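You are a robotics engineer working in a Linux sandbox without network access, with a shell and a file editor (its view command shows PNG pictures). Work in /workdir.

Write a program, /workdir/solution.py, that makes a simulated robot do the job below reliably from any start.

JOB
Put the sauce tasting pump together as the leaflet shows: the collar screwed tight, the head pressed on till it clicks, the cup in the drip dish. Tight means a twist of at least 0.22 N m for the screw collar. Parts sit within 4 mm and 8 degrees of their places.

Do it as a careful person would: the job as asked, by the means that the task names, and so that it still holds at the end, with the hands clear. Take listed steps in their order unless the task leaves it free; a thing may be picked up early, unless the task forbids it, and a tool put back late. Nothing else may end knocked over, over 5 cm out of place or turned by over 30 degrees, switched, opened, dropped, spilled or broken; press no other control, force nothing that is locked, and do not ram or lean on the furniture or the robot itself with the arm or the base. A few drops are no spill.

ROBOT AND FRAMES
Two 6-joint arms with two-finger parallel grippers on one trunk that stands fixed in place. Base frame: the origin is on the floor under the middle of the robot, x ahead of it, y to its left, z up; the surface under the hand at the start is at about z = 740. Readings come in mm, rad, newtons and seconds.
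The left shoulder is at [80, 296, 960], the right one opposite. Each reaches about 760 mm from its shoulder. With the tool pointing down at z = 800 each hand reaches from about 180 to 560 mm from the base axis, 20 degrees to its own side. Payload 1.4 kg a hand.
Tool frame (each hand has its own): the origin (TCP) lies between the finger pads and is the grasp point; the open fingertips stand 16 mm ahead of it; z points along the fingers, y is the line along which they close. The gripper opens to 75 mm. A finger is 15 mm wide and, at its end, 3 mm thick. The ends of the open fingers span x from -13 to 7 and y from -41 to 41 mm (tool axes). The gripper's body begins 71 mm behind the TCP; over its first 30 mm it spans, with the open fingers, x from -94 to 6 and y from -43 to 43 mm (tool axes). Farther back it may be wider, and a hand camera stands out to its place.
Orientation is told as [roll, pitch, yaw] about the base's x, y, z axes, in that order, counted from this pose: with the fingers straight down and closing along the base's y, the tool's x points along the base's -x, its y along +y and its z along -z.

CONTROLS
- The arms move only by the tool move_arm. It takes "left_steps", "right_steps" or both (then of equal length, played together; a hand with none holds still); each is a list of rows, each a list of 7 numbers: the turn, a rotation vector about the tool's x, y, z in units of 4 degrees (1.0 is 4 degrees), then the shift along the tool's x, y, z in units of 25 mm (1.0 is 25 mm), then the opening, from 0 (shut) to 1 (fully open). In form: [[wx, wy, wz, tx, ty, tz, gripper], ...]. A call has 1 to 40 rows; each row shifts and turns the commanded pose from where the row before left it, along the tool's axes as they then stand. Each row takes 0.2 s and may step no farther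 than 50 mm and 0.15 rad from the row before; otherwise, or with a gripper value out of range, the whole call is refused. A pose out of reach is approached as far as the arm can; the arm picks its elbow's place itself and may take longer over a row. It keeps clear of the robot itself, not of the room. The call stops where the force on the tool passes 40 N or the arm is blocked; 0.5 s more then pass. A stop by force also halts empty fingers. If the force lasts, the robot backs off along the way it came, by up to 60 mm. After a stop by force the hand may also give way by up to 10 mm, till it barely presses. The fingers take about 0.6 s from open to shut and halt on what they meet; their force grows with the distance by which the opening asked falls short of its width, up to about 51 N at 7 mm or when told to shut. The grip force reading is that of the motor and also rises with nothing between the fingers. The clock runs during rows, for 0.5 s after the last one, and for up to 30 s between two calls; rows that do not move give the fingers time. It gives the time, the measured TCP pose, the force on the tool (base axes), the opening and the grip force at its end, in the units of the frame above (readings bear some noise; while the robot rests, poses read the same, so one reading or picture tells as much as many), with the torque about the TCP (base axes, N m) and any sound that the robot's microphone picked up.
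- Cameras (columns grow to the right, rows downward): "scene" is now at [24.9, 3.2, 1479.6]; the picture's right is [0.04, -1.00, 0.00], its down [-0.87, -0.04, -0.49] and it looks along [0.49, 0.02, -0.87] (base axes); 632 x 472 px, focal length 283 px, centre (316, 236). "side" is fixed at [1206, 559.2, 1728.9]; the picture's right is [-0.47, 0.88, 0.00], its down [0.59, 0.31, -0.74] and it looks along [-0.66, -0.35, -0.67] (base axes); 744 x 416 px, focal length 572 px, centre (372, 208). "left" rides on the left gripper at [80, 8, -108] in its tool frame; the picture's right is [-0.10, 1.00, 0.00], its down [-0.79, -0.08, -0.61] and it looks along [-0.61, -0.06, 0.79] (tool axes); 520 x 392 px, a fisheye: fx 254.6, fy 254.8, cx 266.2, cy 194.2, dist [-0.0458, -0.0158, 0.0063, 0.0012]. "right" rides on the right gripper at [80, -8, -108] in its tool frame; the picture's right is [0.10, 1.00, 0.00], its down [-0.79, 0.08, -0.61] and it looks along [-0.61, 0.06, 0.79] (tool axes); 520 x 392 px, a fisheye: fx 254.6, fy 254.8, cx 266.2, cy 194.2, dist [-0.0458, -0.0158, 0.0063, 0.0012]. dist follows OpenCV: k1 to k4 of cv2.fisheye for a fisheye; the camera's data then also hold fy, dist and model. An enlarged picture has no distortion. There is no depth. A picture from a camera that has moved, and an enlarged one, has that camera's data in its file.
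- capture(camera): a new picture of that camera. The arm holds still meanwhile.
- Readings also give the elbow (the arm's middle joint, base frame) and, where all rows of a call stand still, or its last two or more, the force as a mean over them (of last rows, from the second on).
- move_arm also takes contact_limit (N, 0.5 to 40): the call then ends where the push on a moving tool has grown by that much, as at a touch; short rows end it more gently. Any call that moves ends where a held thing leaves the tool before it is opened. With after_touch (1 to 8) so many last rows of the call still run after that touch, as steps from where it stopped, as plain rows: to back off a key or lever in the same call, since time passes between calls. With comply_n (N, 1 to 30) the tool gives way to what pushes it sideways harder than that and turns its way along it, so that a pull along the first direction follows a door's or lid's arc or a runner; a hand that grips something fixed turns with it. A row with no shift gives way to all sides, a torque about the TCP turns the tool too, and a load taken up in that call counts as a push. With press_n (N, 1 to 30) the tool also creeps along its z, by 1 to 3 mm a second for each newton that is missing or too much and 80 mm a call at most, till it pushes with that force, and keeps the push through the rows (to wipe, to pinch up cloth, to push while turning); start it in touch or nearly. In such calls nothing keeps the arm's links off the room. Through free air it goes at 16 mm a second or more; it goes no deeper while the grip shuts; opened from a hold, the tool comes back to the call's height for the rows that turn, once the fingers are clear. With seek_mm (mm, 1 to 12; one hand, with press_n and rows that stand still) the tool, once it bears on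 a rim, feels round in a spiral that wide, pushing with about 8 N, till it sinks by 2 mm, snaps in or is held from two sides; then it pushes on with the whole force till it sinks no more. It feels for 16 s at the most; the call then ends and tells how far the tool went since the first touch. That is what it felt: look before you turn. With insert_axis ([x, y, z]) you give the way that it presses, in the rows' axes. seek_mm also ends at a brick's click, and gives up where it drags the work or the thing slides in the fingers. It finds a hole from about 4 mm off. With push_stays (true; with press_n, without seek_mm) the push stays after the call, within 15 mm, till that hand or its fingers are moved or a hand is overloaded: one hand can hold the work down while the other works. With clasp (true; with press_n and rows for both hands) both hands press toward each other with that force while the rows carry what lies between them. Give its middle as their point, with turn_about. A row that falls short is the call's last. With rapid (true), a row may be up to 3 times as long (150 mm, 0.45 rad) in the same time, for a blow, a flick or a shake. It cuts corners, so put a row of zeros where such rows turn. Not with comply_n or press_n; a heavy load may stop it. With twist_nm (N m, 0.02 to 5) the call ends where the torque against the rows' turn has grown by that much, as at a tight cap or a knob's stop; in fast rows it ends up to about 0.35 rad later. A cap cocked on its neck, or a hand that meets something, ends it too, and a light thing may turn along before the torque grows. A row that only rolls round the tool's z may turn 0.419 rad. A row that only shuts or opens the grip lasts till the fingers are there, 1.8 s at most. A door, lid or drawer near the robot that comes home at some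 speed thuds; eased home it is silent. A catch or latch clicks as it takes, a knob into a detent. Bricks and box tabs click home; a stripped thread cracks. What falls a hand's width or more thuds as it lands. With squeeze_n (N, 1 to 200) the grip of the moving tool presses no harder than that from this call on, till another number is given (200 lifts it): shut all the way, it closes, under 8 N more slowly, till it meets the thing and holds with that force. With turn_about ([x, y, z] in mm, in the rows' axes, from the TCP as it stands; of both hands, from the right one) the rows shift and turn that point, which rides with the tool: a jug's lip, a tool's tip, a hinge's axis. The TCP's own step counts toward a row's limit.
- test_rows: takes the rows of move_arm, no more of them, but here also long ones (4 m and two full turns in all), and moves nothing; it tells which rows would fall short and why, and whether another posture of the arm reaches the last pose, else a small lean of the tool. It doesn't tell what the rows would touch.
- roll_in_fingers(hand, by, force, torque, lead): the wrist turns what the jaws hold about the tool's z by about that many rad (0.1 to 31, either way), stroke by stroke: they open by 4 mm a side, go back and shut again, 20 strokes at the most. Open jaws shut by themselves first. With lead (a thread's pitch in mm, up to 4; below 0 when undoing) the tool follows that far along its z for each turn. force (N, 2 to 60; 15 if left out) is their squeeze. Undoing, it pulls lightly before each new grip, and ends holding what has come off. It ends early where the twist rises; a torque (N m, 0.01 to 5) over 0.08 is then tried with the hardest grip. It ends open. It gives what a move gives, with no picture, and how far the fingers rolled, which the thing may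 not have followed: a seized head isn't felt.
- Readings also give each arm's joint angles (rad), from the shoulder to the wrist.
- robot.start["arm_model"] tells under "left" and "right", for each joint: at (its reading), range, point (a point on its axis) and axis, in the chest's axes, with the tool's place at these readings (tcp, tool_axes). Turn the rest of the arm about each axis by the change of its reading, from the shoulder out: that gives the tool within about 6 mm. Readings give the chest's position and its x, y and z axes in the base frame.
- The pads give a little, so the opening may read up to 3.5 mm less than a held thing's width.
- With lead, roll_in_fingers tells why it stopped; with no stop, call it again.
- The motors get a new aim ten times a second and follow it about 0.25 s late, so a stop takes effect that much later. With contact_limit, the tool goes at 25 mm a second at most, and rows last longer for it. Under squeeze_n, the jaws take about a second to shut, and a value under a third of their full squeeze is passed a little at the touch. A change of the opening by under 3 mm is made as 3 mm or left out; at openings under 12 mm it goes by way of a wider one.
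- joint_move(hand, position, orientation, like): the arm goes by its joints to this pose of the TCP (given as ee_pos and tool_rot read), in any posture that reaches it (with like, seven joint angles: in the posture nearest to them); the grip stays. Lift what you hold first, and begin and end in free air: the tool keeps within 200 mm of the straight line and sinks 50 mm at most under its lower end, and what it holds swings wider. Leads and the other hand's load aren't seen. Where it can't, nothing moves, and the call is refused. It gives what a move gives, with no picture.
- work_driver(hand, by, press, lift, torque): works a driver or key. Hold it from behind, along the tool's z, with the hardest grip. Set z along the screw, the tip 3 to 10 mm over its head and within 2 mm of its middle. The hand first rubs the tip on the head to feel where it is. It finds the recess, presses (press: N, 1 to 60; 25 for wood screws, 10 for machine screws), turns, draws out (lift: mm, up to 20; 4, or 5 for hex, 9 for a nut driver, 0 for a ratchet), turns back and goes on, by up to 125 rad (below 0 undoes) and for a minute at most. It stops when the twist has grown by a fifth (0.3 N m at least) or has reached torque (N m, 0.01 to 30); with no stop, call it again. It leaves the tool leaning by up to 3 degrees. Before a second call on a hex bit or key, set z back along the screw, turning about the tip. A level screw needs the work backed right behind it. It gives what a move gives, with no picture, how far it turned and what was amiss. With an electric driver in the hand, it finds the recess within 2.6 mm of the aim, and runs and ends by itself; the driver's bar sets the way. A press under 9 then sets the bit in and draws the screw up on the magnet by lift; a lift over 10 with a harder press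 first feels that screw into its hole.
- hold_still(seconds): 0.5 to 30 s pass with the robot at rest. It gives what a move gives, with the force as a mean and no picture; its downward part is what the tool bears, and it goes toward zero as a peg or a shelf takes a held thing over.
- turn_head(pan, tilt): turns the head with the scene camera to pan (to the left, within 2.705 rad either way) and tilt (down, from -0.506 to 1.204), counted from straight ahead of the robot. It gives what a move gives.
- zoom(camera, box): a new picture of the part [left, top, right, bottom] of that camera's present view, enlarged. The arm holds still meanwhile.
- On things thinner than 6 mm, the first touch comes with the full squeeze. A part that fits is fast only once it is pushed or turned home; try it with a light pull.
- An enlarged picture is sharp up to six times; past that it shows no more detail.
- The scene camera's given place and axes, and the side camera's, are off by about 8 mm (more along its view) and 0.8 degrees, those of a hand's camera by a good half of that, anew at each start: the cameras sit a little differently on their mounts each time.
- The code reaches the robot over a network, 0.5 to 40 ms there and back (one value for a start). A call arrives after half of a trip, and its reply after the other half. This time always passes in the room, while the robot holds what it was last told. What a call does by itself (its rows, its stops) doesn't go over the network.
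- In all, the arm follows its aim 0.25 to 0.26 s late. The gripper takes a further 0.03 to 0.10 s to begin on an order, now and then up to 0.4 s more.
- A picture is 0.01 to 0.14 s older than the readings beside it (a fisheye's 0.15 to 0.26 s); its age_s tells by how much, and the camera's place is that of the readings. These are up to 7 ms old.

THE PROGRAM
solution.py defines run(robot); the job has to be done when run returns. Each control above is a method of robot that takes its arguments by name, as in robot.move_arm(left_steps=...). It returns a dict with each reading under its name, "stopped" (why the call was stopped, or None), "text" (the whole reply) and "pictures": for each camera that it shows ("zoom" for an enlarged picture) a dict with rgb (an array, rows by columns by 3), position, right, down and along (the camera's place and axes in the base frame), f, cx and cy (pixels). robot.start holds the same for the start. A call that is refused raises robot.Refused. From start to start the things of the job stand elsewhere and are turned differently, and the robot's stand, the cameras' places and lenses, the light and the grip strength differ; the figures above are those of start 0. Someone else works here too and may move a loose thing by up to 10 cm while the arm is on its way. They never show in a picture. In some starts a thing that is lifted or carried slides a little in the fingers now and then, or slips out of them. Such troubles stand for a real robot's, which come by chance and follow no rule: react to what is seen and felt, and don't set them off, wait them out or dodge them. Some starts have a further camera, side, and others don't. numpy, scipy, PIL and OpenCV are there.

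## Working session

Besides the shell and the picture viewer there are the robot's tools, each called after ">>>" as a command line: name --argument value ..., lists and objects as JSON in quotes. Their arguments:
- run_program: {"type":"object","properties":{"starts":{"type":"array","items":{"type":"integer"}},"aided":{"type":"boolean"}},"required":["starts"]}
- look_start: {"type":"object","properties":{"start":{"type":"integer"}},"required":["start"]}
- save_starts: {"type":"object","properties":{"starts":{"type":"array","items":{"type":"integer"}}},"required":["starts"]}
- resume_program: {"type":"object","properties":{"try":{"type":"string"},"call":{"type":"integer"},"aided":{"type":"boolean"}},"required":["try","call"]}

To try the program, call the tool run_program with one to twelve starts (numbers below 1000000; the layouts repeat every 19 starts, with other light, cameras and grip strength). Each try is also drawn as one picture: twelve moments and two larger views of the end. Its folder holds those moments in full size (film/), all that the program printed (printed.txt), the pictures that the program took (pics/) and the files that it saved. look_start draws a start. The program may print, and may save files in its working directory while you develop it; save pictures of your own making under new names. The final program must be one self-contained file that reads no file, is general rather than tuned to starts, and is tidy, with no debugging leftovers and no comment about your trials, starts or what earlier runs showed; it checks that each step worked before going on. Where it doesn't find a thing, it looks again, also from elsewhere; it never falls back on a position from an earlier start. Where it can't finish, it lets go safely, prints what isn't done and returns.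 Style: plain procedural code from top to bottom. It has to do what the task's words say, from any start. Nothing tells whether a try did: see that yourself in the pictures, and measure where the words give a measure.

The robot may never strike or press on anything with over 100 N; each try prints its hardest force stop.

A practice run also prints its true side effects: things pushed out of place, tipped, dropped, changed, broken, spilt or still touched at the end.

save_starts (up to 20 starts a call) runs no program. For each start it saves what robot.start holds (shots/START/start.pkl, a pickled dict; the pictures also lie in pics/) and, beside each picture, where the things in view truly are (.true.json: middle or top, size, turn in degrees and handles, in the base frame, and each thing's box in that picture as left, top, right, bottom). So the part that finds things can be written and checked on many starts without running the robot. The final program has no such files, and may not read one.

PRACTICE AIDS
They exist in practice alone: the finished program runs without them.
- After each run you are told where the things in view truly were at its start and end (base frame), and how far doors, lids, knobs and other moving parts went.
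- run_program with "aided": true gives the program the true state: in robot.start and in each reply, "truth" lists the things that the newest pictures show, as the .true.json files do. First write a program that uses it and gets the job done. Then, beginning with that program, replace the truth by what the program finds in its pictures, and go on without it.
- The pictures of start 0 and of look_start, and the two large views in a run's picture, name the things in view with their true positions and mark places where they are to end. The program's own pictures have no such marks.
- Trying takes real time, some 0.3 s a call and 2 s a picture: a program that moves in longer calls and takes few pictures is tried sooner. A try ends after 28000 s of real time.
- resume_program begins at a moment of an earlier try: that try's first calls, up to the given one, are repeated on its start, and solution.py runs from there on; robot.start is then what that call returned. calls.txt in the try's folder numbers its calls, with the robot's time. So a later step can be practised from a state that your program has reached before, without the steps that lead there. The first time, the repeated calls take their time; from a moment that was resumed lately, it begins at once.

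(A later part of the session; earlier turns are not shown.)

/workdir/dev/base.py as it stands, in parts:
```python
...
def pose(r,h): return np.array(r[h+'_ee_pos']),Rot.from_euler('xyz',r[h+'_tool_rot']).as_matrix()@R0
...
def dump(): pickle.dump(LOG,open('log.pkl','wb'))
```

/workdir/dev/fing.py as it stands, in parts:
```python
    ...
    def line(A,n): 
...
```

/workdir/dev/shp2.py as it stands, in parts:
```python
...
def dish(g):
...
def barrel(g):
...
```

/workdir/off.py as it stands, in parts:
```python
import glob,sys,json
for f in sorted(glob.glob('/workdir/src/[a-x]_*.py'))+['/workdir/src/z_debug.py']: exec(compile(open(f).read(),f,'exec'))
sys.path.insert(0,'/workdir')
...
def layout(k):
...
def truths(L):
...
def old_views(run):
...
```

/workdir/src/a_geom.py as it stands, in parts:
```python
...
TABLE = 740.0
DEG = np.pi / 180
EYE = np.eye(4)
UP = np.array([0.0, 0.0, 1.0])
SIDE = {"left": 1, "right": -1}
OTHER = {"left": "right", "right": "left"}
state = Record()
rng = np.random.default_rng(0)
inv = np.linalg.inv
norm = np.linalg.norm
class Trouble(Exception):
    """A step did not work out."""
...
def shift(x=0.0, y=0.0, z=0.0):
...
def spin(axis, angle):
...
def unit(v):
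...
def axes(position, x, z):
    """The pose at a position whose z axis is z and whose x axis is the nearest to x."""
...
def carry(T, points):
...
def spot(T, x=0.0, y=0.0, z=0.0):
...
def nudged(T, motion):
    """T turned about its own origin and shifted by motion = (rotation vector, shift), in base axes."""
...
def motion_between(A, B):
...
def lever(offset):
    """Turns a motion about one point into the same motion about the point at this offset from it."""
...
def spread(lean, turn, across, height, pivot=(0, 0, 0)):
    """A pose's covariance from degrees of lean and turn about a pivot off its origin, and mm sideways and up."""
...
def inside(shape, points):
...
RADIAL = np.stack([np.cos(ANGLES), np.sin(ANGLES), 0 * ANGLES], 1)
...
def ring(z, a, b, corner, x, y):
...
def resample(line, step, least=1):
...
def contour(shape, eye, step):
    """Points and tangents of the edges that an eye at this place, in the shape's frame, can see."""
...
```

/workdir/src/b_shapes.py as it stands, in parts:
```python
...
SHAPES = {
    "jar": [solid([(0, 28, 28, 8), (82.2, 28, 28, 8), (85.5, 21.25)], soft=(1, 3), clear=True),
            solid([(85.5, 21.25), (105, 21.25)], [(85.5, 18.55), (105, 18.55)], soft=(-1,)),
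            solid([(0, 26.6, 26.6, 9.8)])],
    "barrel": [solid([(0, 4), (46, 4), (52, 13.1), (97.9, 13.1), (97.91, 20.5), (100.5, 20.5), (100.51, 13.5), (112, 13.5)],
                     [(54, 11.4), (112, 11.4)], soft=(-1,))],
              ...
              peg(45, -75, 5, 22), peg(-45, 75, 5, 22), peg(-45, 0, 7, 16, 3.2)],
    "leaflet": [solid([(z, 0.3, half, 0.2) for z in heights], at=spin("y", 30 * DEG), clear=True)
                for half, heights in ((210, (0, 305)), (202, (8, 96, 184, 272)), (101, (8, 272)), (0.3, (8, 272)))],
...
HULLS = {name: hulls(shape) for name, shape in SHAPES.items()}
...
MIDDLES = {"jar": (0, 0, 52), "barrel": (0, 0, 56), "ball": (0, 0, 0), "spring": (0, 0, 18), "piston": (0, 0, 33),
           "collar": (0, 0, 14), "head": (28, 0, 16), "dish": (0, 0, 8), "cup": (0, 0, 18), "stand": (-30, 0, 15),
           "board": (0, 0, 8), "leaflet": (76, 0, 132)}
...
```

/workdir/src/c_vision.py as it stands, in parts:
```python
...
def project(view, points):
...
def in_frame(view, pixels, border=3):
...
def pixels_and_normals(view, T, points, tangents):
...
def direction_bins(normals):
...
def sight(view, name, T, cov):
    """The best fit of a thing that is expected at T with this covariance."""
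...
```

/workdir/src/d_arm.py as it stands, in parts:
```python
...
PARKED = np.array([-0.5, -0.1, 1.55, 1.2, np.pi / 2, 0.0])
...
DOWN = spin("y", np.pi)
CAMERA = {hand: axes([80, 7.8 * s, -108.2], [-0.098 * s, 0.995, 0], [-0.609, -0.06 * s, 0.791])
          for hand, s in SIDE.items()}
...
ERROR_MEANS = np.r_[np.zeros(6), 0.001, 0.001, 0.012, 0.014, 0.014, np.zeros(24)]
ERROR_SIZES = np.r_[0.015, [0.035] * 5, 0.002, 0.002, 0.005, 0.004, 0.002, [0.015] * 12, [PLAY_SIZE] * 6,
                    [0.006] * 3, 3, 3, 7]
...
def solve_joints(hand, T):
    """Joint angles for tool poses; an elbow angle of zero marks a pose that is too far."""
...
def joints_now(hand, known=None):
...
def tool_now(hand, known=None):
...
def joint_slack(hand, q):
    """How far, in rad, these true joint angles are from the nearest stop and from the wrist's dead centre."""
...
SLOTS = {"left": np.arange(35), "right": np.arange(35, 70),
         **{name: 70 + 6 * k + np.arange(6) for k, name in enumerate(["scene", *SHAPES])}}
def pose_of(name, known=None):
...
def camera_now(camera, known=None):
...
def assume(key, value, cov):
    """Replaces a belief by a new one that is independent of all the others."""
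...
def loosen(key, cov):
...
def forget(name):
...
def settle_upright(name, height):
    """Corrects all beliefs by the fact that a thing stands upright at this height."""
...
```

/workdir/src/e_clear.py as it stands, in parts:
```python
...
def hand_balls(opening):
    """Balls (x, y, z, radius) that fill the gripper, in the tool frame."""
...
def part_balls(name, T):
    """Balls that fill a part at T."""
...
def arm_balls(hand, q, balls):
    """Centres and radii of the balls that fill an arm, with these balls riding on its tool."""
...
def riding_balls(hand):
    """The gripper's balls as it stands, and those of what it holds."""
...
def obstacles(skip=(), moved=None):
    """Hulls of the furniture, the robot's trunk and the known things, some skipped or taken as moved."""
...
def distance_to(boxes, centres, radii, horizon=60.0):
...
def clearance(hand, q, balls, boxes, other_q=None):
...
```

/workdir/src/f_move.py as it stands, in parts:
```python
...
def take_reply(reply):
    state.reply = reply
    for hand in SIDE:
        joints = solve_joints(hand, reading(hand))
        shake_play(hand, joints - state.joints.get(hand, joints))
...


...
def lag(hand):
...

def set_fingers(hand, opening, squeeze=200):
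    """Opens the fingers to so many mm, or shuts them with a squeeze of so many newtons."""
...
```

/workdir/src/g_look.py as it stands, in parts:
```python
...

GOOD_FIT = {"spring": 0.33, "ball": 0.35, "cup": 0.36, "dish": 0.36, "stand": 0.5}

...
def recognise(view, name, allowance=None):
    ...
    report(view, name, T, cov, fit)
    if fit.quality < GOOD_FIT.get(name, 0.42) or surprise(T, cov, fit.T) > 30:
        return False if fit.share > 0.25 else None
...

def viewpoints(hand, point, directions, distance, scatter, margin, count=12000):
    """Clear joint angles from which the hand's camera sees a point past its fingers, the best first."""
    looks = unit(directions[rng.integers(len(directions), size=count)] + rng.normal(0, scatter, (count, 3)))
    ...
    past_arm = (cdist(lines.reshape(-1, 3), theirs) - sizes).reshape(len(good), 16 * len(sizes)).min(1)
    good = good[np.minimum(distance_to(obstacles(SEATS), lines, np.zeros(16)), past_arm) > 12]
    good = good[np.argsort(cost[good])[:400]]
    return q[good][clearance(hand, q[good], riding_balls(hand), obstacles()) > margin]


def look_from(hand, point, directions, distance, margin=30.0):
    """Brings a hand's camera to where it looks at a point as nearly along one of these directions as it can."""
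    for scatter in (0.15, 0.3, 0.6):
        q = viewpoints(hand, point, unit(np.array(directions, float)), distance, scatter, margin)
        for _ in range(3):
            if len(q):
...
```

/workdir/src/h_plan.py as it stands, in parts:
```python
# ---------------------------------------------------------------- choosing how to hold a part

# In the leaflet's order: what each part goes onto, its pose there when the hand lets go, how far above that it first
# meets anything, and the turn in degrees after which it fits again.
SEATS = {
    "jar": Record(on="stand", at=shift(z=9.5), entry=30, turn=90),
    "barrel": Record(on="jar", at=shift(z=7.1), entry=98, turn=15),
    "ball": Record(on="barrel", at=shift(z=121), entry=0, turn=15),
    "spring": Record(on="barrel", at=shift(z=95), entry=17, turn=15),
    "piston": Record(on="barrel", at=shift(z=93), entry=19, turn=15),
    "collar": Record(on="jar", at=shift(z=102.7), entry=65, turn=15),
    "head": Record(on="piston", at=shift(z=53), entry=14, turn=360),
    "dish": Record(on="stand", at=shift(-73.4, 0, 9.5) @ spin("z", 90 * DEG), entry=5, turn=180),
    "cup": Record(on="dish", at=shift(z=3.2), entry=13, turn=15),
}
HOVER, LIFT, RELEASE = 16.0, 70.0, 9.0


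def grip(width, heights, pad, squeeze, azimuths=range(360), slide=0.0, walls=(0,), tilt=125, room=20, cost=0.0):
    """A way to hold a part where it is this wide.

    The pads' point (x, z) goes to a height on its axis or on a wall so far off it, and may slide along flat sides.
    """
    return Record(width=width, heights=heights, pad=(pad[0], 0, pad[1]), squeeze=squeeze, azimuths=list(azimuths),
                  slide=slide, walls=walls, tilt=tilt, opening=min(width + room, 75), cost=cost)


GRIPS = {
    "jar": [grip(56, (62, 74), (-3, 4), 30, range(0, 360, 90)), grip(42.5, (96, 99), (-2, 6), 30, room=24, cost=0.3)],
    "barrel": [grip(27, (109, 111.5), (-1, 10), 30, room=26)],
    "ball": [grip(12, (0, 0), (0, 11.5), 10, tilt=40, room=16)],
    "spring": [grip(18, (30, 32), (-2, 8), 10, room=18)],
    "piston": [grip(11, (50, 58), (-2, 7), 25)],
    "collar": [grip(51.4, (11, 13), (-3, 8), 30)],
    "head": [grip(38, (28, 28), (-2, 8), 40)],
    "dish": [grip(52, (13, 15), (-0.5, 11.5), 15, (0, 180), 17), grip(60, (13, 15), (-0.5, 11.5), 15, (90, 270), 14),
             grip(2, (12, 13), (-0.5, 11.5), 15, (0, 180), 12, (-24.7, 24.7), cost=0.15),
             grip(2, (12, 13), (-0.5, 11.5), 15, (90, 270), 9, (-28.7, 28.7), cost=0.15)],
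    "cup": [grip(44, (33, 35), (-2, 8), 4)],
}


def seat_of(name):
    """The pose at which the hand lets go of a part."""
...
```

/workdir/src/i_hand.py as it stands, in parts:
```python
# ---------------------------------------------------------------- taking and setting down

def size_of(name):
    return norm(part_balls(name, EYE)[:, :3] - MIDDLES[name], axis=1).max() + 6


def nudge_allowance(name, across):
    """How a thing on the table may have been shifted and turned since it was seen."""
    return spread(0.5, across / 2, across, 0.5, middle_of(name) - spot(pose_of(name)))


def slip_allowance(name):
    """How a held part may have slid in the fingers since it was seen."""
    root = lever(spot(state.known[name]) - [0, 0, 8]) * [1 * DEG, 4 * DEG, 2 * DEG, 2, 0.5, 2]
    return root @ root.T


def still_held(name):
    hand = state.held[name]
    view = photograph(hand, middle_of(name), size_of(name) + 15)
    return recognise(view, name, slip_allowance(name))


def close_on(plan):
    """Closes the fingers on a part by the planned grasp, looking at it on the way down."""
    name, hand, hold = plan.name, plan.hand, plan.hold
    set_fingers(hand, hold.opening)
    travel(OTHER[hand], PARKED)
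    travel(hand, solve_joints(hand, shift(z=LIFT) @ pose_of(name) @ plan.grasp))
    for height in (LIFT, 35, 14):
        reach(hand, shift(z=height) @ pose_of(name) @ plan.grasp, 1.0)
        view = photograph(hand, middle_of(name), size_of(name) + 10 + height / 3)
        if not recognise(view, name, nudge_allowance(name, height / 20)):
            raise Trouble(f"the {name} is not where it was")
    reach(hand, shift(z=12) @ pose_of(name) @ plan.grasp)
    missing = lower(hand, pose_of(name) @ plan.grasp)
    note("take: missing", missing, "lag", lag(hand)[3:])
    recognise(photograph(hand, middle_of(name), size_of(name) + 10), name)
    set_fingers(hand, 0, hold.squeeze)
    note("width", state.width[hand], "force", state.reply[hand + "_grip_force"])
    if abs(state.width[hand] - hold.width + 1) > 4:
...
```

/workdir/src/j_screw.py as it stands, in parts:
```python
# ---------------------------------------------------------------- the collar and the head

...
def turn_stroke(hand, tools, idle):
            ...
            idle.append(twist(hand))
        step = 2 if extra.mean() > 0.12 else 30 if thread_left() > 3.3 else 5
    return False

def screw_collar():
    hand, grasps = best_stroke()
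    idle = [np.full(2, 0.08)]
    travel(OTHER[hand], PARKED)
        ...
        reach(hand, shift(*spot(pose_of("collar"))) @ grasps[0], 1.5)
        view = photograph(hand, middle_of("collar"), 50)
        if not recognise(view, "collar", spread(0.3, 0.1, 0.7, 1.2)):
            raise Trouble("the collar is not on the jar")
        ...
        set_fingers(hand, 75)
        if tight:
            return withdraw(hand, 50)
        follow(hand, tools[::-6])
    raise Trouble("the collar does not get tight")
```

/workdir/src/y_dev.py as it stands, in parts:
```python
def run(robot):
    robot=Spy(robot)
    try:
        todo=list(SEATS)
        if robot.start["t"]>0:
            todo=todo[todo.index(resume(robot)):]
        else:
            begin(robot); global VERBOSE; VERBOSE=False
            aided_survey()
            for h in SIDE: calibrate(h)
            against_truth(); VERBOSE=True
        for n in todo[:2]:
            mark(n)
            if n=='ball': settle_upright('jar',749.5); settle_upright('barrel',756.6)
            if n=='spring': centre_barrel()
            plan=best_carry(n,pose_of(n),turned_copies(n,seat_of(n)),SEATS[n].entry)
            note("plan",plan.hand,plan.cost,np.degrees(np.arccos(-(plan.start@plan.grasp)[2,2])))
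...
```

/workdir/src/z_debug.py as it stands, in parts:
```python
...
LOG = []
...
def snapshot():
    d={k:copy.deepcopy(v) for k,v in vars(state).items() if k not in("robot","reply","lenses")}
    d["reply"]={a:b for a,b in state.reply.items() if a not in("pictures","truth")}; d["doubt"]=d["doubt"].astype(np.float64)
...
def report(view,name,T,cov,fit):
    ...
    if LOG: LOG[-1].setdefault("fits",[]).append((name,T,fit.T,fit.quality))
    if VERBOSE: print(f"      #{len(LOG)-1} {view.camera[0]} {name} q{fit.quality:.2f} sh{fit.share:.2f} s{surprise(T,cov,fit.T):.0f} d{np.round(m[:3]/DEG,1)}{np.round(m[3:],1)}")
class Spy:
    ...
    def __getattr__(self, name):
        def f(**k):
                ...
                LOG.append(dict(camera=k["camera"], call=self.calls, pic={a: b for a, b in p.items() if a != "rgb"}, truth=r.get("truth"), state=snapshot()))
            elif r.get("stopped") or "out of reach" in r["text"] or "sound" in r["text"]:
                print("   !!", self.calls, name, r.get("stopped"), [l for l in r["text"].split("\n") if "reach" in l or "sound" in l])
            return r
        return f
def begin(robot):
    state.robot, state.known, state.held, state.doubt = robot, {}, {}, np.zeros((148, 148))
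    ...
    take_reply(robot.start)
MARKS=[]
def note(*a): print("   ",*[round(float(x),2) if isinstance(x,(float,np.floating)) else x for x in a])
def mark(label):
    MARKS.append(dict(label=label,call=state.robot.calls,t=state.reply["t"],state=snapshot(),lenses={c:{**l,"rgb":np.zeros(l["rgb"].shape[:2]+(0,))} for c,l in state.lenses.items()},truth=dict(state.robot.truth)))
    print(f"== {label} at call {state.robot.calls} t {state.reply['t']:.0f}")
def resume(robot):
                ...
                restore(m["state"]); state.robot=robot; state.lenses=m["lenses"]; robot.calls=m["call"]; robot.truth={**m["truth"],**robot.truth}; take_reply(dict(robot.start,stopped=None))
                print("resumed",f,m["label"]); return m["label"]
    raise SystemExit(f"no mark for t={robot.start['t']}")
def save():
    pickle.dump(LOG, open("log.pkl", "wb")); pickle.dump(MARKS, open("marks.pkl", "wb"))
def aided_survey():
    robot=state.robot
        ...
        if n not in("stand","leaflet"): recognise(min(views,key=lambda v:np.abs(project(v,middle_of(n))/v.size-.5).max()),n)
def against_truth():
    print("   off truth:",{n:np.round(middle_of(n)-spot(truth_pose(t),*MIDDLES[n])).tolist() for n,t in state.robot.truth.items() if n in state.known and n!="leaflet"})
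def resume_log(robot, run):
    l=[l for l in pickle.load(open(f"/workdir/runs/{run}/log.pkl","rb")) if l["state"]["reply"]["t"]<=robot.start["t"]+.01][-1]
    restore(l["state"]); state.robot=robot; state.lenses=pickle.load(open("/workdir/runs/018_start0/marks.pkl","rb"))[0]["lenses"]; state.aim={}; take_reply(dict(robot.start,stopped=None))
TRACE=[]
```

```bash
cd /workdir; sed -i 's/spin("y", 30 \* DEG), clear=True/spin("y", 29 * DEG), clear=True/' src/b_shapes.py; cat > /tmp/a.py <<'E'
exec(open('/workdir/off.py').read())
from scipy.spatial import ConvexHull
# stable poses from the shapes
for n in SEATS:
    if n in('ball',): continue
    P=[]
    for p in SHAPES[n]:
        if p.kind=='solid': P+= [carry(p.at,ring(*r)) for r in p.outer]
        else: P+=[(p.line[:,None]+p.radius*unit(rng.normal(size=(200,3)))).reshape(-1,3)]
    P=np.vstack(P)
    G=P.min(0)+rng.random((200000,3))*np.ptp(P,axis=0); ins=inside(SHAPES[n],G)
    for p in SHAPES[n]:
        if p.kind=='wire': ins|=cdist(G,resample(p.line,1.)).min(1)<p.radius
    com=G[ins].mean(0)
    D=unit(rng.normal(size=(300,3))); h=lambda D:((P-com)@D.T).max(0)
    for s in np.geomspace(.1,.001,400):
        E=unit(D+rng.normal(0,s,D.shape)); b=h(E)<h(D); D[b]=E[b]
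    out={}
    for d in D:
        u=-d; key=(round(np.degrees(np.arccos(u[2]))/3)*3, round(np.degrees(np.arctan2(u[1],u[0]))/10)*10 if n in('head',) else 0)
        out.setdefault(key,[]).append((*u,((np.array(MIDDLES[n])-P)@u).max()))
    print(n,com.round(1)); 
    for k,v in sorted(out.items()):
        if len(v)>4: print('   ',k,len(v),np.mean(v,0).round(2))
E
python3 /tmp/a.py
```

```text
jar [ 0.  -0.1 43.8]
    (0, 0) 33 [-0.   -0.    1.   52.01]
    (90, 0) 259 [-0.01 -0.02 -0.   28.31]
    (180, 0) 8 [ 0. -0. -1. 53.]
barrel [-0.  0. 71.]
    (81, 0) 293 [ 0.    0.05  0.16 13.57]
    (180, 0) 7 [-0. -0. -1. 56.]
spring [-0.   0.1 18.1]
    (3, 0) 11 [ 0.05  0.04  1.   17.5 ]
    (90, 0) 274 [-0.    0.01  0.    8.87]
    (177, 0) 15 [ 0.05 -0.04 -1.   17.51]
piston [ 0.  -0.  24.3]
    (0, 0) 9 [ 0. -0.  1. 33.]
    (96, 0) 291 [ 0.04  0.04 -0.09  8.31]
collar [ 0.   0.  11.6]
    (0, 0) 88 [-0.  0.  1. 14.]
    (90, 0) 84 [-0.15 -0.14 -0.01 25.6 ]
    (126, 0) 88 [ 0.06 -0.08 -0.59 21.77]
    (180, 0) 40 [-0.  0. -1. 15.]
head [ 8.7  0.  19.2]
    (0, 0) 21 [ 0.02  0.    1.   16.86]
    (0, 10) 5 [ 0.02  0.    1.   16.87]
    (72, -100) 87 [-0.09 -0.95  0.3  12.27]
    (72, 100) 79 [-0.09  0.95  0.3  12.26]
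    (180, -170) 6 [-0. -0. -1. 16.]
    (180, -150) 6 [-0. -0. -1. 16.]
    (180, -140) 5 [-0. -0. -1. 16.]
    (180, -130) 6 [-0. -0. -1. 16.]
    (180, 150) 8 [-0.  0. -1. 16.]
    (180, 180) 6 [-0.  0. -1. 16.]
dish [0.1 0.  4.8]
    (0, 0) 140 [ 0.   -0.    1.    8.01]
    (84, 0) 13 [ 0.46 -0.08  0.08 28.99]
    (87, 0) 30 [-0.   -0.13  0.06 25.45]
    (180, 0) 100 [-0.   -0.   -1.    8.01]
cup [ 0.1  0.  15.2]
    (0, 0) 56 [-0.  0.  1. 18.]
    (78, 0) 198 [-0.04  0.01  0.19 18.7 ]
    (180, 0) 46 [ 0.  0. -1. 18.]
```

```bash
cd /workdir; cat > src/h_find.py <<'E'
# ---------------------------------------------------------------- finding things

# How a thing can rest, the usual ways first: its direction that points up, and the height of its middle.
RESTS = {
    "leaflet": [(0, 0, 1, 132)], "stand": [(0, 0, 1, 15)], "board": [(0, 0, 1, 8)],
    "head": [(0, 0, 1, 16), (-0.09, 0.95, 0.3, 12.3), (-0.09, -0.95, 0.3, 12.3), (0, 0, -1, 16)],
    "piston": [(0, 0, 1, 33), (1, 0, -0.09, 8.3)],
    "dish": [(0, 0, 1, 8), (0, 0, -1, 8)],
    "collar": [(0, 0, 1, 14), (0, 0, -1, 15), (1, 0, -0.73, 21.8), (1, 0, 0, 25.6)],
    "jar": [(0, 0, 1, 52), (1, 0, 0, 28), (0, 0, -1, 53)],
    "barrel": [(1, 0, 0.16, 13.5), (0, 0, -1, 56)],
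    "cup": [(0, 0, 1, 18), (1, 0, 0.19, 18.7), (0, 0, -1, 18)],
    "spring": [(0, 0, 1, 18), (1, 0, 0, 9)],
    "ball": [(0, 0, 1, 6)],
}
COLOURS = {"head": "red", "piston": "blue", "board": "green", "dish": "dark", "collar": "dark", "barrel": "pale",
           "cup": "pale"}


def rest_poses(name, rest, step):
    """Poses of a thing that rests in this way over the base's origin, turned by steps of so many degrees."""
    T = shift(z=TABLE + rest[3]) @ inv(axes(MIDDLES[name], [1, 0, 0.01], rest[:3]))
    period = SEATS[name].turn if name in SEATS and abs(rest[2]) == 1 else 360
    return spin("z", np.arange(0, period if period > 15 else 1, step) * DEG) @ T


def colour_mask(view, name):
    r, g, b = np.moveaxis(cv2.GaussianBlur(view.rgb, (0, 0), 1.5).astype(np.float32) + 10, -1, 0)
    masks = {"red": r > 1.5 * np.maximum(g, b), "blue": (b > 1.35 * r) & (b > 1.1 * g),
             "green": (g > 1.25 * r) & (g > 1.08 * b)}
    plain = ~(masks["red"] | masks["blue"] | masks["green"])
    dark = r + g + b < 0.5 * np.percentile(r + g + b, 85)
    return {**masks, "dark": plain & dark, "pale": plain & ~dark}.get(COLOURS.get(name), np.ones_like(plain))


def unexplained(view):
    """The pixels that show neither the robot nor a known thing, though things may lie on flat ones."""
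    mask, boxes = np.ones(view.size[::-1], np.uint8), obstacles()
    for hand in SIDE:
        centres, radii = arm_balls(hand, joints_now(hand), riding_balls(hand))
        boxes += [(shift(*centre), np.full(3, radius), radius) for centre, radius in zip(centres, radii)]
    for T, half, corner in boxes:
        points = carry(T, np.vstack([ring(z, *half[:2], corner, 0, 0)[::4] for z in (-half[2], half[2])]))
        points = points[(points - spot(view.T)) @ view.T[:3, 2] > 20]
        if len(points):
            outline = cv2.convexHull(project(view, points).astype(np.int32))
            cv2.polylines(mask, [outline], True, 0, 7)
            if half[2] > 6 or half[:2].min() < 60:
                cv2.fillConvexPoly(mask, outline, 0)
    return mask


def board_height(points):
    """How high the board lifts what lies at these places."""
    if "board" not in state.known:
        return 0 * points[..., 0]
    return 8.0 * (np.abs(carry(inv(pose_of("board")), points)[..., :2]) < [85, 115]).all(-1)


def ground_points(view, pixels, height):
    """Where the rays through these pixels are so high over the table."""
    rays = np.column_stack([(pixels - view.middle) / view.f, np.ones(len(pixels))]) @ view.T[:3, :3].T
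    return spot(view.T) + rays * ((TABLE + height - view.T[2, 3]) / np.minimum(rays[:, 2], -0.05))[:, None]


def guesses(view, name, rests):
    """For each way a thing may rest and be turned, the pose at which it matches the unexplained edges best."""
    free = unexplained(view)
    layers = np.array([cv2.dilate(layer * free, np.ones((3, 3))) for layer in view.layers])
    scale = view.f / norm(ground_points(view, view.size[None] / 2, 0) - spot(view.T))
    busy = cv2.blur((layers.max(0) > 0.6).astype(np.float32), (int(1.5 * scale * size_of(name)),) * 2) > 0.08
    likely = cv2.dilate(colour_mask(view, name) * free, np.ones((7, 7))) & busy
    pixels, out = 3 * np.argwhere(likely[::3, ::3])[:, ::-1], []
    for rest in rests:
        middles = ground_points(view, pixels, rest[3])
        middles = ground_points(view, pixels, rest[3] + board_height(middles))
        middles = middles[(np.abs(middles[:, :2] - [450, 0]) < [330, 650]).all(1)]
        for T in rest_poses(name, rest, 400 / (scale * size_of(name))) if len(middles) else ():
            offsets = middles - spot(T, *MIDDLES[name])
            central = shift(*offsets.mean(0)) @ T
            if name in SEATS or T[0, 0] > 0.85 or name == "board":
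                points, tangents = contour(SHAPES[name], spot(inv(central) @ view.T), size_of(name) / 6)
                chosen = np.unique(np.linspace(0, len(points) - 1, 70).astype(int))
                bins = direction_bins(pixels_and_normals(view, central, points[chosen], tangents[chosen])[1])
                local = ((carry(T, points[chosen]) - spot(view.T)) @ view.T[:3, :3]).astype(np.float32)
                moves = (offsets @ view.T[:3, :3]).astype(np.float32)
                score = np.zeros(len(moves))
                for (x, y, z), k in zip(local, bins):
                    depth = (z + moves[:, 2]) / np.float32(view.f)
                    u, v = ((a + b) / depth + np.float32(c + 0.5) for a, b, c in zip((x, y), moves.T, view.middle))
                    score += layers[k][v.astype(int).clip(0, view.size[1] - 1), u.astype(int).clip(0, view.size[0] - 1)]
                out.append(Record(score=score.max() / len(bins), view=view, T=shift(*offsets[score.argmax()]) @ T))
    return out


def rest_allowance(name, T, across):
    """How far off a thing at rest may be; near the board it may lie partly on it."""
    corners = spot(T, *MIDDLES[name]) + (size_of(name) + 5) * RADIAL[::12]
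    uneven = name in SEATS and np.ptp(board_height(corners)) > 0
    lean = 5 if uneven and name in ("barrel", "head") else 0.3 if abs(T[2, 2]) > 0.999 else 2
    return spread(lean, min(400 / size_of(name), 5), across, 4 if uneven else 0.5, T[:3, :3] @ MIDDLES[name])


def best_match(name, views, rests):
    fits = []
    for guess in sorted((g for view in views for g in guesses(view, name, rests)), key=lambda g: -g.score)[:8]:
        place_blockers(guess.view)
        fit = sight(guess.view, name, guess.T, rest_allowance(name, guess.T, 3) + spread(0.7, 0, 0, 4))
        pixels = project(guess.view, part_balls(name, fit.T)[:, :3]).astype(int).clip(0, guess.view.size - 1)
        fit.colour = colour_mask(guess.view, name)[pixels[:, 1], pixels[:, 0]].mean()
        fit.view, fit.score = guess.view, guess.score
        fits.append(fit)
    return sorted(fits, key=lambda fit: -fit.quality * min(fit.share + 0.3, 1) * min(fit.colour + 0.4, 1))
E
cat > /tmp/s.py <<'E'
exec(open('/workdir/off.py').read())
VERBOSE=False
for run in sys.argv[1:]:
    L,V=old_views(run); T={n:truth_pose(t) for n,t in truths(L).items()}; print(run)
    for n in RESTS:
        t0=time.process_time(); views=[V[2]] if n=='leaflet' else [V[0]] if n in('stand',) else V[3:]
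        for v in views: v.T=camera_now('scene')
        F=best_match(n,views,RESTS[n]); f=F[0]
        off=lambda f:norm(spot(f.T,*MIDDLES[n])-spot(T[n],*MIDDLES[n])) if n in T else -1
        wrong=[g for g in F if norm(spot(g.T,*MIDDLES[n])-spot(f.T,*MIDDLES[n]))>20]
        print(f"  {n:8} sc{f.score:.2f} q{f.quality:.2f} sh{f.share:.2f} c{f.colour:.2f} off{off(f):4.0f} up{f.T[2,:3].round(1)} {time.process_time()-t0:.1f}s", f"| 2nd sc{wrong[0].score:.2f} q{wrong[0].quality:.2f} sh{wrong[0].share:.2f} c{wrong[0].colour:.2f} off{off(wrong[0]):.0f}" if wrong else '')
        assume(n,f.T,rest_allowance(n,f.T,15))
        if not recognise(f.view,n): forget(n); print('     rejected')
E
python3 /tmp/s.py 011_start21 011_start24
```

```text
011_start21
  leaflet  sc0.62 q0.80 sh1.00 c1.00 off  15 up[-0.  0.  1.] 1.5s 
  stand    sc0.63 q0.66 sh1.00 c1.00 off   8 up[-0. -0.  1.] 0.7s 
  board    sc0.65 q0.53 sh0.92 c0.70 off  10 up[-0. -0.  1.] 7.0s 
  head     sc0.81 q0.80 sh1.00 c1.00 off   7 up[-0. -0.  1.] 1.9s 
  piston   sc0.98 q0.90 sh1.00 c1.00 off   5 up[ 0. -0.  1.] 0.5s | 2nd sc0.48 q0.32 sh1.00 c0.40 off36
  dish     sc0.95 q0.81 sh1.00 c0.70 off   5 up[-0.  0.  1.] 1.7s 
  collar   sc0.94 q0.73 sh1.00 c1.00 off   4 up[-0. -0.  1.] 2.3s 
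  jar      sc0.89 q0.64 sh1.00 c1.00 off   7 up[-0. -0.  1.] 4.8s 
  barrel   sc0.74 q0.78 sh1.00 c1.00 off   8 up[1.  0.  0.1] 3.4s 
  cup      sc0.94 q0.72 sh1.00 c0.95 off   5 up[ 0. -0.  1.] 1.8s | 2nd sc0.70 q0.37 sh1.00 c1.00 off29
  spring   sc0.96 q0.57 sh1.00 c1.00 off   9 up[-0. -0.  1.] 1.2s 
  ball     sc0.93 q0.54 sh1.00 c1.00 off   5 up[-0. -0.  1.] 0.3s | 2nd sc0.47 q0.33 sh1.00 c1.00 off382
011_start24
  leaflet  sc0.74 q0.83 sh1.00 c1.00 off  16 up[-0. -0.  1.] 1.6s 
  stand    sc0.86 q0.81 sh1.00 c1.00 off  16 up[-0. -0.  1.] 0.7s 
  board    sc0.76 q0.79 sh0.58 c1.00 off  17 up[ 0. -0.  1.] 8.0s 
  head     sc0.86 q0.89 sh0.91 c1.00 off  16 up[-0.  0.  1.] 3.3s 
  piston   sc0.98 q0.90 sh1.00 c1.00 off  16 up[-0. -0.  1.] 0.6s | 2nd sc0.70 q0.60 sh1.00 c0.73 off25
  dish     sc0.59 q0.27 sh1.00 c0.28 off 148 up[-0. -0. -1.] 1.7s 
     rejected
  collar   sc0.97 q0.78 sh1.00 c1.00 off  18 up[ 0. -0.  1.] 2.2s 
  jar      sc0.85 q0.76 sh1.00 c1.00 off  17 up[-0. -0.  1.] 6.1s 
  barrel   sc0.54 q0.76 sh1.00 c1.00 off  16 up[1.  0.  0.1] 3.5s | 2nd sc0.51 q0.28 sh1.00 c1.00 off563
  cup      sc0.95 q0.71 sh1.00 c0.94 off  19 up[ 0. -0.  1.] 1.9s | 2nd sc0.69 q0.57 sh1.00 c0.98 off265
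  spring   sc0.99 q0.70 sh1.00 c1.00 off  14 up[-0. -0.  1.] 1.2s 
  ball     sc0.94 q0.62 sh0.88 c1.00 off  16 up[-0. -0.  1.] 0.3s | 2nd sc0.80 q0.41 sh1.00 c1.00 off640
```

```bash
cd /workdir; (python3 /tmp/s.py 011_start20 011_start22 011_start25 011_start26 > /tmp/o1 &  python3 /tmp/s.py 011_start27 011_start28 011_start29 010_start4 > /tmp/o2; wait); cat /tmp/o1 /tmp/o2 | sed 's/up\[[^]]*\]//; s/ sh1.00//g; s/ c1.00//g'
```

```text
011_start20
  leaflet  sc0.82 q0.79 off  15  1.8s | 2nd sc0.63 q0.36 off107
  stand    sc0.97 q0.68 off   8  0.8s | 2nd sc0.54 q0.24 off204
  board    sc0.76 q0.78 sh0.89 off  12  8.7s 
  head     sc0.76 q0.80 off  15  2.2s 
  piston   sc0.88 q0.84 off  10  0.6s | 2nd sc0.57 q0.55 c0.73 off30
  dish     sc0.96 q0.88 c0.72 off   8  1.9s 
  collar   sc0.91 q0.73 c0.96 off   7  2.2s 
  jar      sc0.84 q0.73 off   9  5.6s | 2nd sc0.62 q0.39 off35
  barrel   sc0.89 q0.89 sh0.96 off  13  3.5s 
  cup      sc0.94 q0.74 c0.94 off   7  2.0s | 2nd sc0.77 q0.57 off32
  spring   sc0.94 q0.59 off  12  1.1s 
  ball     sc0.73 q0.65 off  12  0.3s | 2nd sc0.48 q0.26 off415
011_start22
  leaflet  sc0.94 q0.81 sh0.99 off  26  1.6s | 2nd sc0.63 q0.30 sh0.99 off41
  stand    sc0.89 q0.77 off  23  0.8s 
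  board    sc0.71 q0.79 sh0.59 off  23  8.5s 
  head     sc0.77 q0.85 off  23  2.3s 
  piston   sc0.97 q0.86 sh0.87 off  25  0.8s | 2nd sc0.69 q0.61 c0.87 off50
  dish     sc0.98 q0.80 c0.70 off  22  2.1s 
  collar   sc0.61 q0.37 off  23  2.5s | 2nd sc0.60 q0.40 sh0.47 c0.32 off509
     rejected
  jar      sc0.80 q0.80 sh0.90 off  20  6.5s 
  barrel   sc0.58 q0.78 c0.92 off  25  3.6s | 2nd sc0.56 q0.26 off590
  cup      sc0.92 q0.75 c0.94 off  23  1.8s | 2nd sc0.72 q0.44 off31
  spring   sc0.95 q0.65 sh0.92 off  24  1.1s 
  ball     sc0.95 q0.72 off 573  0.3s | 2nd sc0.91 q0.63 off25
011_start25
  leaflet  sc0.75 q0.82 off  10  1.7s 
  stand    sc0.88 q0.73 off   8  0.8s 
  board    sc0.74 q0.68 sh0.73 off   4  8.4s 
  head     sc0.67 q0.85 off   3  2.8s 
  piston   sc0.98 q0.93 off   4  0.5s | 2nd sc0.61 q0.59 c0.73 off32
  dish     sc0.98 q0.85 c0.70 off   6  1.6s 
  collar   sc0.96 q0.77 off   4  2.1s 
  jar      sc0.75 q0.69 off   5  5.4s 
  barrel   sc0.56 q0.81 off   4  3.8s | 2nd sc0.56 q0.30 sh0.70 off388
  cup      sc0.92 q0.76 c0.92 off   5  2.2s | 2nd sc0.75 q0.51 sh0.84 off22
  spring   sc0.93 q0.56 off   5  1.3s 
  ball     sc0.87 q0.45 off   5  0.3s | 2nd sc0.34 q0.36 off567
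011_start26
  leaflet  sc0.72 q0.80 off   8  1.6s | 2nd sc0.61 q0.42 sh0.99 off52
  stand    sc0.88 q0.75 off   6  0.8s 
  board    sc0.71 q0.71 sh0.76 off   3  8.9s 
  head     sc0.92 q0.83 off   4  2.1s | 2nd sc0.70 q0.54 c0.83 off38
  piston   sc0.76 q0.88 off   2  0.9s | 2nd sc0.61 q0.69 sh0.75 c0.80 off33
  dish     sc0.99 q0.85 c0.72 off  10  1.9s 
  collar   sc0.96 q0.82 off   8  2.7s 
  jar      sc0.88 q0.80 off  10  6.6s 
  barrel   sc0.62 q0.85 c0.83 off   3  4.0s 
  cup      sc0.91 q0.72 c0.98 off  10  2.1s | 2nd sc0.75 q0.55 off37
  spring   sc0.99 q0.61 off   6  1.3s 
  ball     sc0.86 q0.51 off   6  0.3s | 2nd sc0.52 q0.33 off572
011_start27
  leaflet  sc0.81 q0.83 off  11  1.6s 
  stand    sc0.98 q0.83 off  12  0.7s 
  board    sc0.58 q0.76 sh0.60 c0.85 off   9  8.5s 
  head     sc0.79 q0.88 off   8  3.8s 
  piston   sc0.99 q0.90 off  10  0.6s | 2nd sc0.53 q0.68 sh0.60 c0.80 off38
  dish     sc0.91 q0.84 c0.73 off  10  1.5s 
  collar   sc0.96 q0.82 off  13  1.9s 
  jar      sc0.89 q0.75 off  14  6.1s 
  barrel   sc0.66 q0.71 off  10  4.0s 
  cup      sc0.94 q0.77 c0.94 off   9  2.2s | 2nd sc0.68 q0.43 off26
  spring   sc0.99 q0.70 off   7  1.3s 
  ball     sc0.95 q0.64 off   6  0.3s | 2nd sc0.46 q0.37 off750
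011_start28
  leaflet  sc0.78 q0.66 off  22  1.6s | 2nd sc0.61 q0.24 sh0.99 off28
  stand    sc0.86 q0.72 off  19  0.8s 
  board    sc0.64 q0.66 c0.92 off  21  8.7s 
  head     sc0.66 q0.80 sh0.84 off  21  2.4s | 2nd sc0.60 q0.62 c0.83 off12
  piston   sc0.98 q0.83 off  24  0.7s | 2nd sc0.85 q0.79 off31
  dish     sc0.94 q0.81 c0.70 off  19  2.6s 
  collar   sc0.98 q0.83 off  65  3.4s 
  jar      sc0.84 q0.71 off  22  9.5s 
  barrel   sc0.76 q0.73 c0.81 off  22  5.2s | 2nd sc0.52 q0.17 sh0.24 c0.44 off124
  cup      sc0.73 q0.79 sh0.70 c0.91 off  20  2.3s | 2nd sc0.72 q0.49 sh0.39 c0.60 off397
  spring   sc0.96 q0.60 off  21  1.3s 
  ball     sc0.90 q0.62 off  19  0.3s | 2nd sc0.57 q0.32 off212
011_start29
  leaflet  sc0.76 q0.78 off  16  1.7s | 2nd sc0.79 q0.61 off5
  stand    sc0.69 q0.78 off   8  0.7s 
  board    sc0.72 q0.71 sh0.75 off   9  8.8s 
  head     sc0.71 q0.83 sh0.97 c0.95 off  14  2.2s 
  piston   sc0.94 q0.87 sh0.84 off   6  0.6s | 2nd sc0.59 q0.36 sh0.99 c0.53 off29
  dish     sc0.90 q0.81 sh0.72 c0.85 off  18  2.1s 
  collar   sc0.90 q0.81 sh0.83 off   8  1.7s 
  jar      sc0.83 q0.75 off  13  8.1s 
  barrel   sc0.58 q0.74 off   7  3.9s | 2nd sc0.55 q0.22 c0.94 off571
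  cup      sc0.94 q0.66 c0.75 off   8  1.9s | 2nd sc0.81 q0.46 c0.95 off32
  spring   sc0.97 q0.59 off   7  1.5s 
  ball     sc0.95 q0.68 off   7  0.3s | 2nd sc0.46 q0.08 off250
010_start4
  leaflet  sc0.64 q0.81 off  10  1.7s | 2nd sc0.61 q0.30 off62
  stand    sc0.98 q0.80 off  10  0.8s 
  board    sc0.74 q0.69 sh0.89 c0.94 off   7  9.3s 
  head     sc0.78 q0.85 off   7  3.7s 
  piston   sc0.98 q0.90 off   8  0.7s | 2nd sc0.57 q0.56 c0.73 off40
  dish     sc0.96 q0.78 c0.77 off  12  2.0s 
  collar   sc0.99 q0.83 off   7  3.1s 
  jar      sc0.87 q0.77 off  11  8.4s 
  barrel   sc0.75 q0.74 c0.96 off   8  4.5s 
  cup      sc0.94 q0.72 sh0.99 c0.93 off  10  2.1s | 2nd sc0.75 q0.56 off35
  spring   sc0.99 q0.68 off   7  1.5s 
  ball     sc0.93 q0.61 off   7  0.3s | 2nd sc0.61 q0.36 off637
```

```bash
cd /workdir; cp -r src old2; python3 - <<'E'
s=open('src/h_find.py').read()
a=s.index('def colour_mask')
s=s[:a]+'''def colour_mask(view, name):
    """The pixels whose colour suits a thing."""
    r, g, b = np.moveaxis(cv2.GaussianBlur(view.rgb, (0, 0), 1.5).astype(np.float32) + 10, -1, 0)
    masks = {"red": r > 1.5 * np.maximum(g, b), "blue": (b > 1.35 * r) & (b > 1.1 * g),
             "green": (g > 1.25 * r) & (g > 1.08 * b)}
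    plain, dark = ~sum(masks.values()).astype(bool), r + g + b < 0.5 * np.percentile(r + g + b, 85)
    masks.update(dark=plain & dark, pale=plain & ~dark)
    if name in COLOURS:
        return masks[COLOURS[name]]
    return cv2.blur((masks["pale"] | masks["green"]).astype(np.float32), (41, 41)) > 0.3


def unexplained(view):
    """The pixels that show neither the robot nor a known thing, though things may lie on flat ones."""
    mask, boxes = np.ones(view.size[::-1], np.uint8), obstacles()
    for hand in SIDE:
        centres, radii = arm_balls(hand, joints_now(hand), riding_balls(hand))
        boxes += [(shift(*centre), np.full(3, radius), radius) for centre, radius in zip(centres, radii)]
    for T, half, corner in boxes:
        points = carry(T, np.vstack([ring(z, *half[:2], corner, 0, 0)[::4] for z in (-half[2], half[2])]))
        points = points[(points - spot(view.T)) @ view.T[:3, 2] > 20]
        if len(points):
            outline = cv2.convexHull(project(view, points).astype(np.int32))
            cv2.polylines(mask, [outline], True, 0, 7)
            if half[2] > 6 or half[:2].min() < 60:
                cv2.fillConvexPoly(mask, outline, 0)
    return mask


def ground_height(points):
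    """How high the board or the stand's plate lifts what lies at these places."""
    height = 0 * points[..., 0]
    for name in {"board", "stand"} & set(state.known):
        T, half, _ = HULLS[name][0]
        height += 2 * half[2] * (np.abs(carry(inv(pose_of(name) @ T), points)[..., :2]) < half[:2]).all(-1)
    return height


def ground_points(view, pixels, height):
    """Where the rays through these pixels are so high over the table."""
    rays = np.column_stack([(pixels - view.middle) / view.f, np.ones(len(pixels))]) @ view.T[:3, :3].T
    return spot(view.T) + rays * ((TABLE + height - view.T[2, 3]) / np.minimum(rays[:, 2], -0.05))[:, None]


def edge_scores(view, layers, name, T, offsets):
    """How well a thing at T matches the edge layers after each of these shifts."""
    central = shift(*offsets.mean(0)) @ T
    points, tangents = contour(SHAPES[name], spot(inv(central) @ view.T), size_of(name) / 6)
    chosen = np.unique(np.linspace(0, len(points) - 1, 70).astype(int))
    bins = direction_bins(pixels_and_normals(view, central, points[chosen], tangents[chosen])[1])
    moves, score = (offsets @ view.T[:3, :3]).astype(np.float32), 0
    for point, k in zip(carry(inv(view.T) @ T, points[chosen]).astype(np.float32), bins):
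        u, v = (((point[i] + moves[:, i]) * view.f / (point[2] + moves[:, 2]) + view.middle[i] + 0.5)
                .astype(int).clip(0, view.size[i] - 1) for i in (0, 1))
        score += layers[k, v, u]
    return score / len(bins)


def guesses(view, name):
    """For each way a thing may rest and be turned, the pose at which it matches the unexplained edges best."""
    free = unexplained(view)
    layers = np.array([cv2.dilate(layer * free, np.ones((3, 3))) for layer in view.layers])
    size = size_of(name) * view.f / norm(ground_points(view, view.size[None] / 2, 0) - spot(view.T))
    busy = cv2.blur((layers.max(0) > 0.6).astype(np.float32), (int(1.5 * size),) * 2) > 0.08
    likely = cv2.dilate(colour_mask(view, name) * free, np.ones((7, 7))) & busy
    pixels, out = 3 * np.argwhere(likely[::3, ::3])[:, ::-1], []
    for rest in RESTS[name]:
        middles = ground_points(view, pixels, rest[3] + ground_height(ground_points(view, pixels, rest[3])))
        middles = middles[(np.abs(middles[:, :2] - [450, 0]) < [330, 650]).all(1)]
        for T in rest_poses(name, rest, 400 / size) if len(middles) else ():
            if name not in ("leaflet", "stand") or T[0, 0] > 0.7:
                offsets = middles - spot(T, *MIDDLES[name])
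                score = edge_scores(view, layers, name, T, offsets)
                out.append(Record(score=score.max(), view=view, T=shift(*offsets[score.argmax()]) @ T))
    return out


def rest_allowance(name, T, across):
    """How far off a thing at rest may be; near the board it may lie partly on it."""
    uneven = name in SEATS and np.ptp(ground_height(spot(T, *MIDDLES[name]) + (size_of(name) + 9) * RADIAL)) > 0
    lean = 5 if uneven and name in ("barrel", "head") else 0.3 if abs(T[2, 2]) > 0.999 else 2
    turn = min(400 / size_of(name), 5)
    return spread(lean, turn, across, 4 if uneven else 0.4, T[:3, :3] @ MIDDLES[name])


def locate(name, views):
    """Looks for a thing all over these views and adds it to what is known. Returns whether it was found."""
    best, found = GOOD_FIT.get(name, GOOD_FIT["other"]) + 0.1, None
    for view in views:
        view.T = camera_now(view.camera)
        place_blockers(view)
    for guess in sorted((g for view in views for g in guesses(view, name)), key=lambda g: -g.score)[:10]:
        fit = sight(guess.view, name, guess.T, rest_allowance(name, guess.T, 3) + spread(0.7, 0, 0, 4))
        u, v = project(guess.view, part_balls(name, fit.T)[:, :3]).astype(int).clip(0, guess.view.size - 1).T
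        merit = fit.quality * min(fit.share + 0.3, 1) * min(colour_mask(guess.view, name)[v, u].mean() + 0.4, 1)
        if merit > best:
            best, found = merit, guess
    if found:
        assume(name, found.T, rest_allowance(name, found.T, 15))
        note("located", name, best, found.view.camera, middle_of(name), found.T[2, :3])
        if recognise(found.view, name):
            state.finder[name] = found.view.camera
            return True
        forget(name)
    return False


def missing_parts():
    return [name for name in RESTS if name in SEATS and name not in state.known]


def table_spots():
    return [spot(pose_of("stand"), x, y) for x in (-160, 60) for y in (-130, 130, -400, 400)]


def search_from_head():
    if missing_parts():
        views = [photograph("scene", point, 150) for point in table_spots()]
        for name in missing_parts():
            locate(name, views)


def search_from_hands(wanted):
    """The hands' cameras go over the table till all parts are found, and more closely for the one wanted now."""
    for distance, slant in ((300, -0.3), (260, 0.4)):
        for point in table_spots():
            hand = "left" if point[1] > pose_of("stand")[1, 3] else "right"
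            if wanted in missing_parts() or (missing_parts() and slant < 0):
                with suppress(NoWay):
                    look_from(hand, point, [(slant, 0, -1)], distance, 50)
                    view = photograph(hand, point, 0.65 * distance)
                    for name in missing_parts():
                        locate(name, [view])
                    travel(hand, PARKED)


def check_table(wanted):
    """Looks whether the loose parts still lie where they were, and finds those that do not."""
    park()
    views = []
    for name in SEATS:
        if name in state.known and name not in state.fitted and state.finder[name] == "scene":
            showing = [view for view in views if in_frame(view, project(view, middle_of(name)), 30 + size_of(name))]
            if not showing:
                views.append(photograph("scene", middle_of(name), 160))
            if recognise((showing or views)[-1], name, nudge_allowance(name, 1.5)) is False:
                note("gone", name)
                forget(name)
    search_from_head()
    search_from_hands(wanted)
    if wanted not in state.known:
        raise Trouble(f"the {wanted} is nowhere to be seen")


def survey():
    """Finds the leaflet, the stand, the board and the parts, and learns the errors of both arms."""
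    park()
    for pan, tilt in ((0, 1.05), (0.3, 0.95), (-0.3, 1.15)):
        command("turn_head", pan=pan, tilt=tilt)
        picture = state.robot.capture(camera="scene")["pictures"]["scene"]
        assume("scene", axes(picture["position"], picture["right"], picture["along"]), spread(0.6, 0.6, 6, 8))
        for name, point in (("leaflet", (600, 220, 870)), ("stand", (420, 0, TABLE)), ("board", (370, 240, TABLE))):
            for radius in (270, 400):
                if name not in state.known and locate(name, [photograph("scene", np.array(point), radius)]):
                    recognise(photograph("scene", middle_of(name), size_of(name) + 10), name)
        if {"leaflet", "stand", "board"} <= set(state.known):
            break
    if "stand" not in state.known:
        raise Trouble("the stand is nowhere to be seen")
    search_from_head()
    for hand in SIDE:
        calibrate(hand)
'''
open('src/h_find.py','w').write(s)

s=open('src/g_look.py').read()
s=s.replace('"stand": 0.5}','"stand": 0.5, "other": 0.42}').replace('GOOD_FIT.get(name, 0.42)','GOOD_FIT.get(name, GOOD_FIT["other"])')
s=s.replace('''def viewpoints(hand, point, directions, distance, scatter, margin, count=12000):''','''def size_of(name):
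    return norm(part_balls(name, EYE)[:, :3] - MIDDLES[name], axis=1).max() + 6


def viewpoints(hand, point, directions, distance, scatter, count=12000):''')
s=s.replace('"""Clear joint angles from','"""Joint angles from').replace("obstacles(SEATS), lines","obstacles(), lines")
s=s.replace('''    good = good[np.argsort(cost[good])[:400]]
    return q[good][clearance(hand, q[good], riding_balls(hand), obstacles()) > margin]
''','''    return q[good[np.argsort(cost[good])[:400]]]
''')
s=s.replace('''def look_from(hand, point, directions, distance, margin=30.0):
    """Brings a hand's camera to where it looks at a point as nearly along one of these directions as it can."""
''','''def look_from(hand, point, directions, distance, margin=30.0, coming=()):
    """Brings a hand's camera to where it looks at a point as nearly along one of these directions as it can.

    It leaves room for the other arm's coming joint angles.
    """
''')
s=s.replace('''distance, scatter, margin)
        for _ in range(3):''','''distance, scatter)
        for other_q in (None, *coming):
            q = q[clearance(hand, q, riding_balls(hand), obstacles(), other_q) > margin] if len(q) else q
        for _ in range(3):''')
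open('src/g_look.py','w').write(s)

s=open('src/f_move.py').read()
s=s.replace('''def set_fingers(''','''def park():
    for hand in sorted(SIDE, key=lambda hand: -tool_now(hand)[2, 3]):
        travel(hand, PARKED)


def set_fingers(''')
s=s.replace('''    state.reply = reply
''','''    state.reply = reply
    state.clicks += "heard:" in reply["text"] and "snap" in reply["text"].split("heard:")[1]
''')
open('src/f_move.py','w').write(s)

s=open('src/h_plan.py').read()
a=s.index('def seat_of')
s='''# ---------------------------------------------------------------- choosing how to hold a part

def seat(on, at, entry, turn=15, fall=0.0, slack=3.5, lean=4.0):
    """Where a part belongs on another.

    The part first meets anything entry mm over the place where it is let go, and drops by fall from there. It fits
    again after a turn by so many degrees, and counts as seated within slack mm of its height and lean degrees.
    """
    return Record(on=on, at=at, entry=entry, turn=turn, fall=fall, slack=slack, lean=lean * DEG)


SEATS = {
    "jar": seat("stand", shift(z=9.5), 30, turn=90, slack=6),
    "barrel": seat("jar", shift(z=7.1), 98),
    "ball": seat("barrel", shift(z=58.4), 0, fall=62.6, slack=15, lean=90),
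    "spring": seat("barrel", shift(z=57.4), 17, fall=37.6, slack=12, lean=20),
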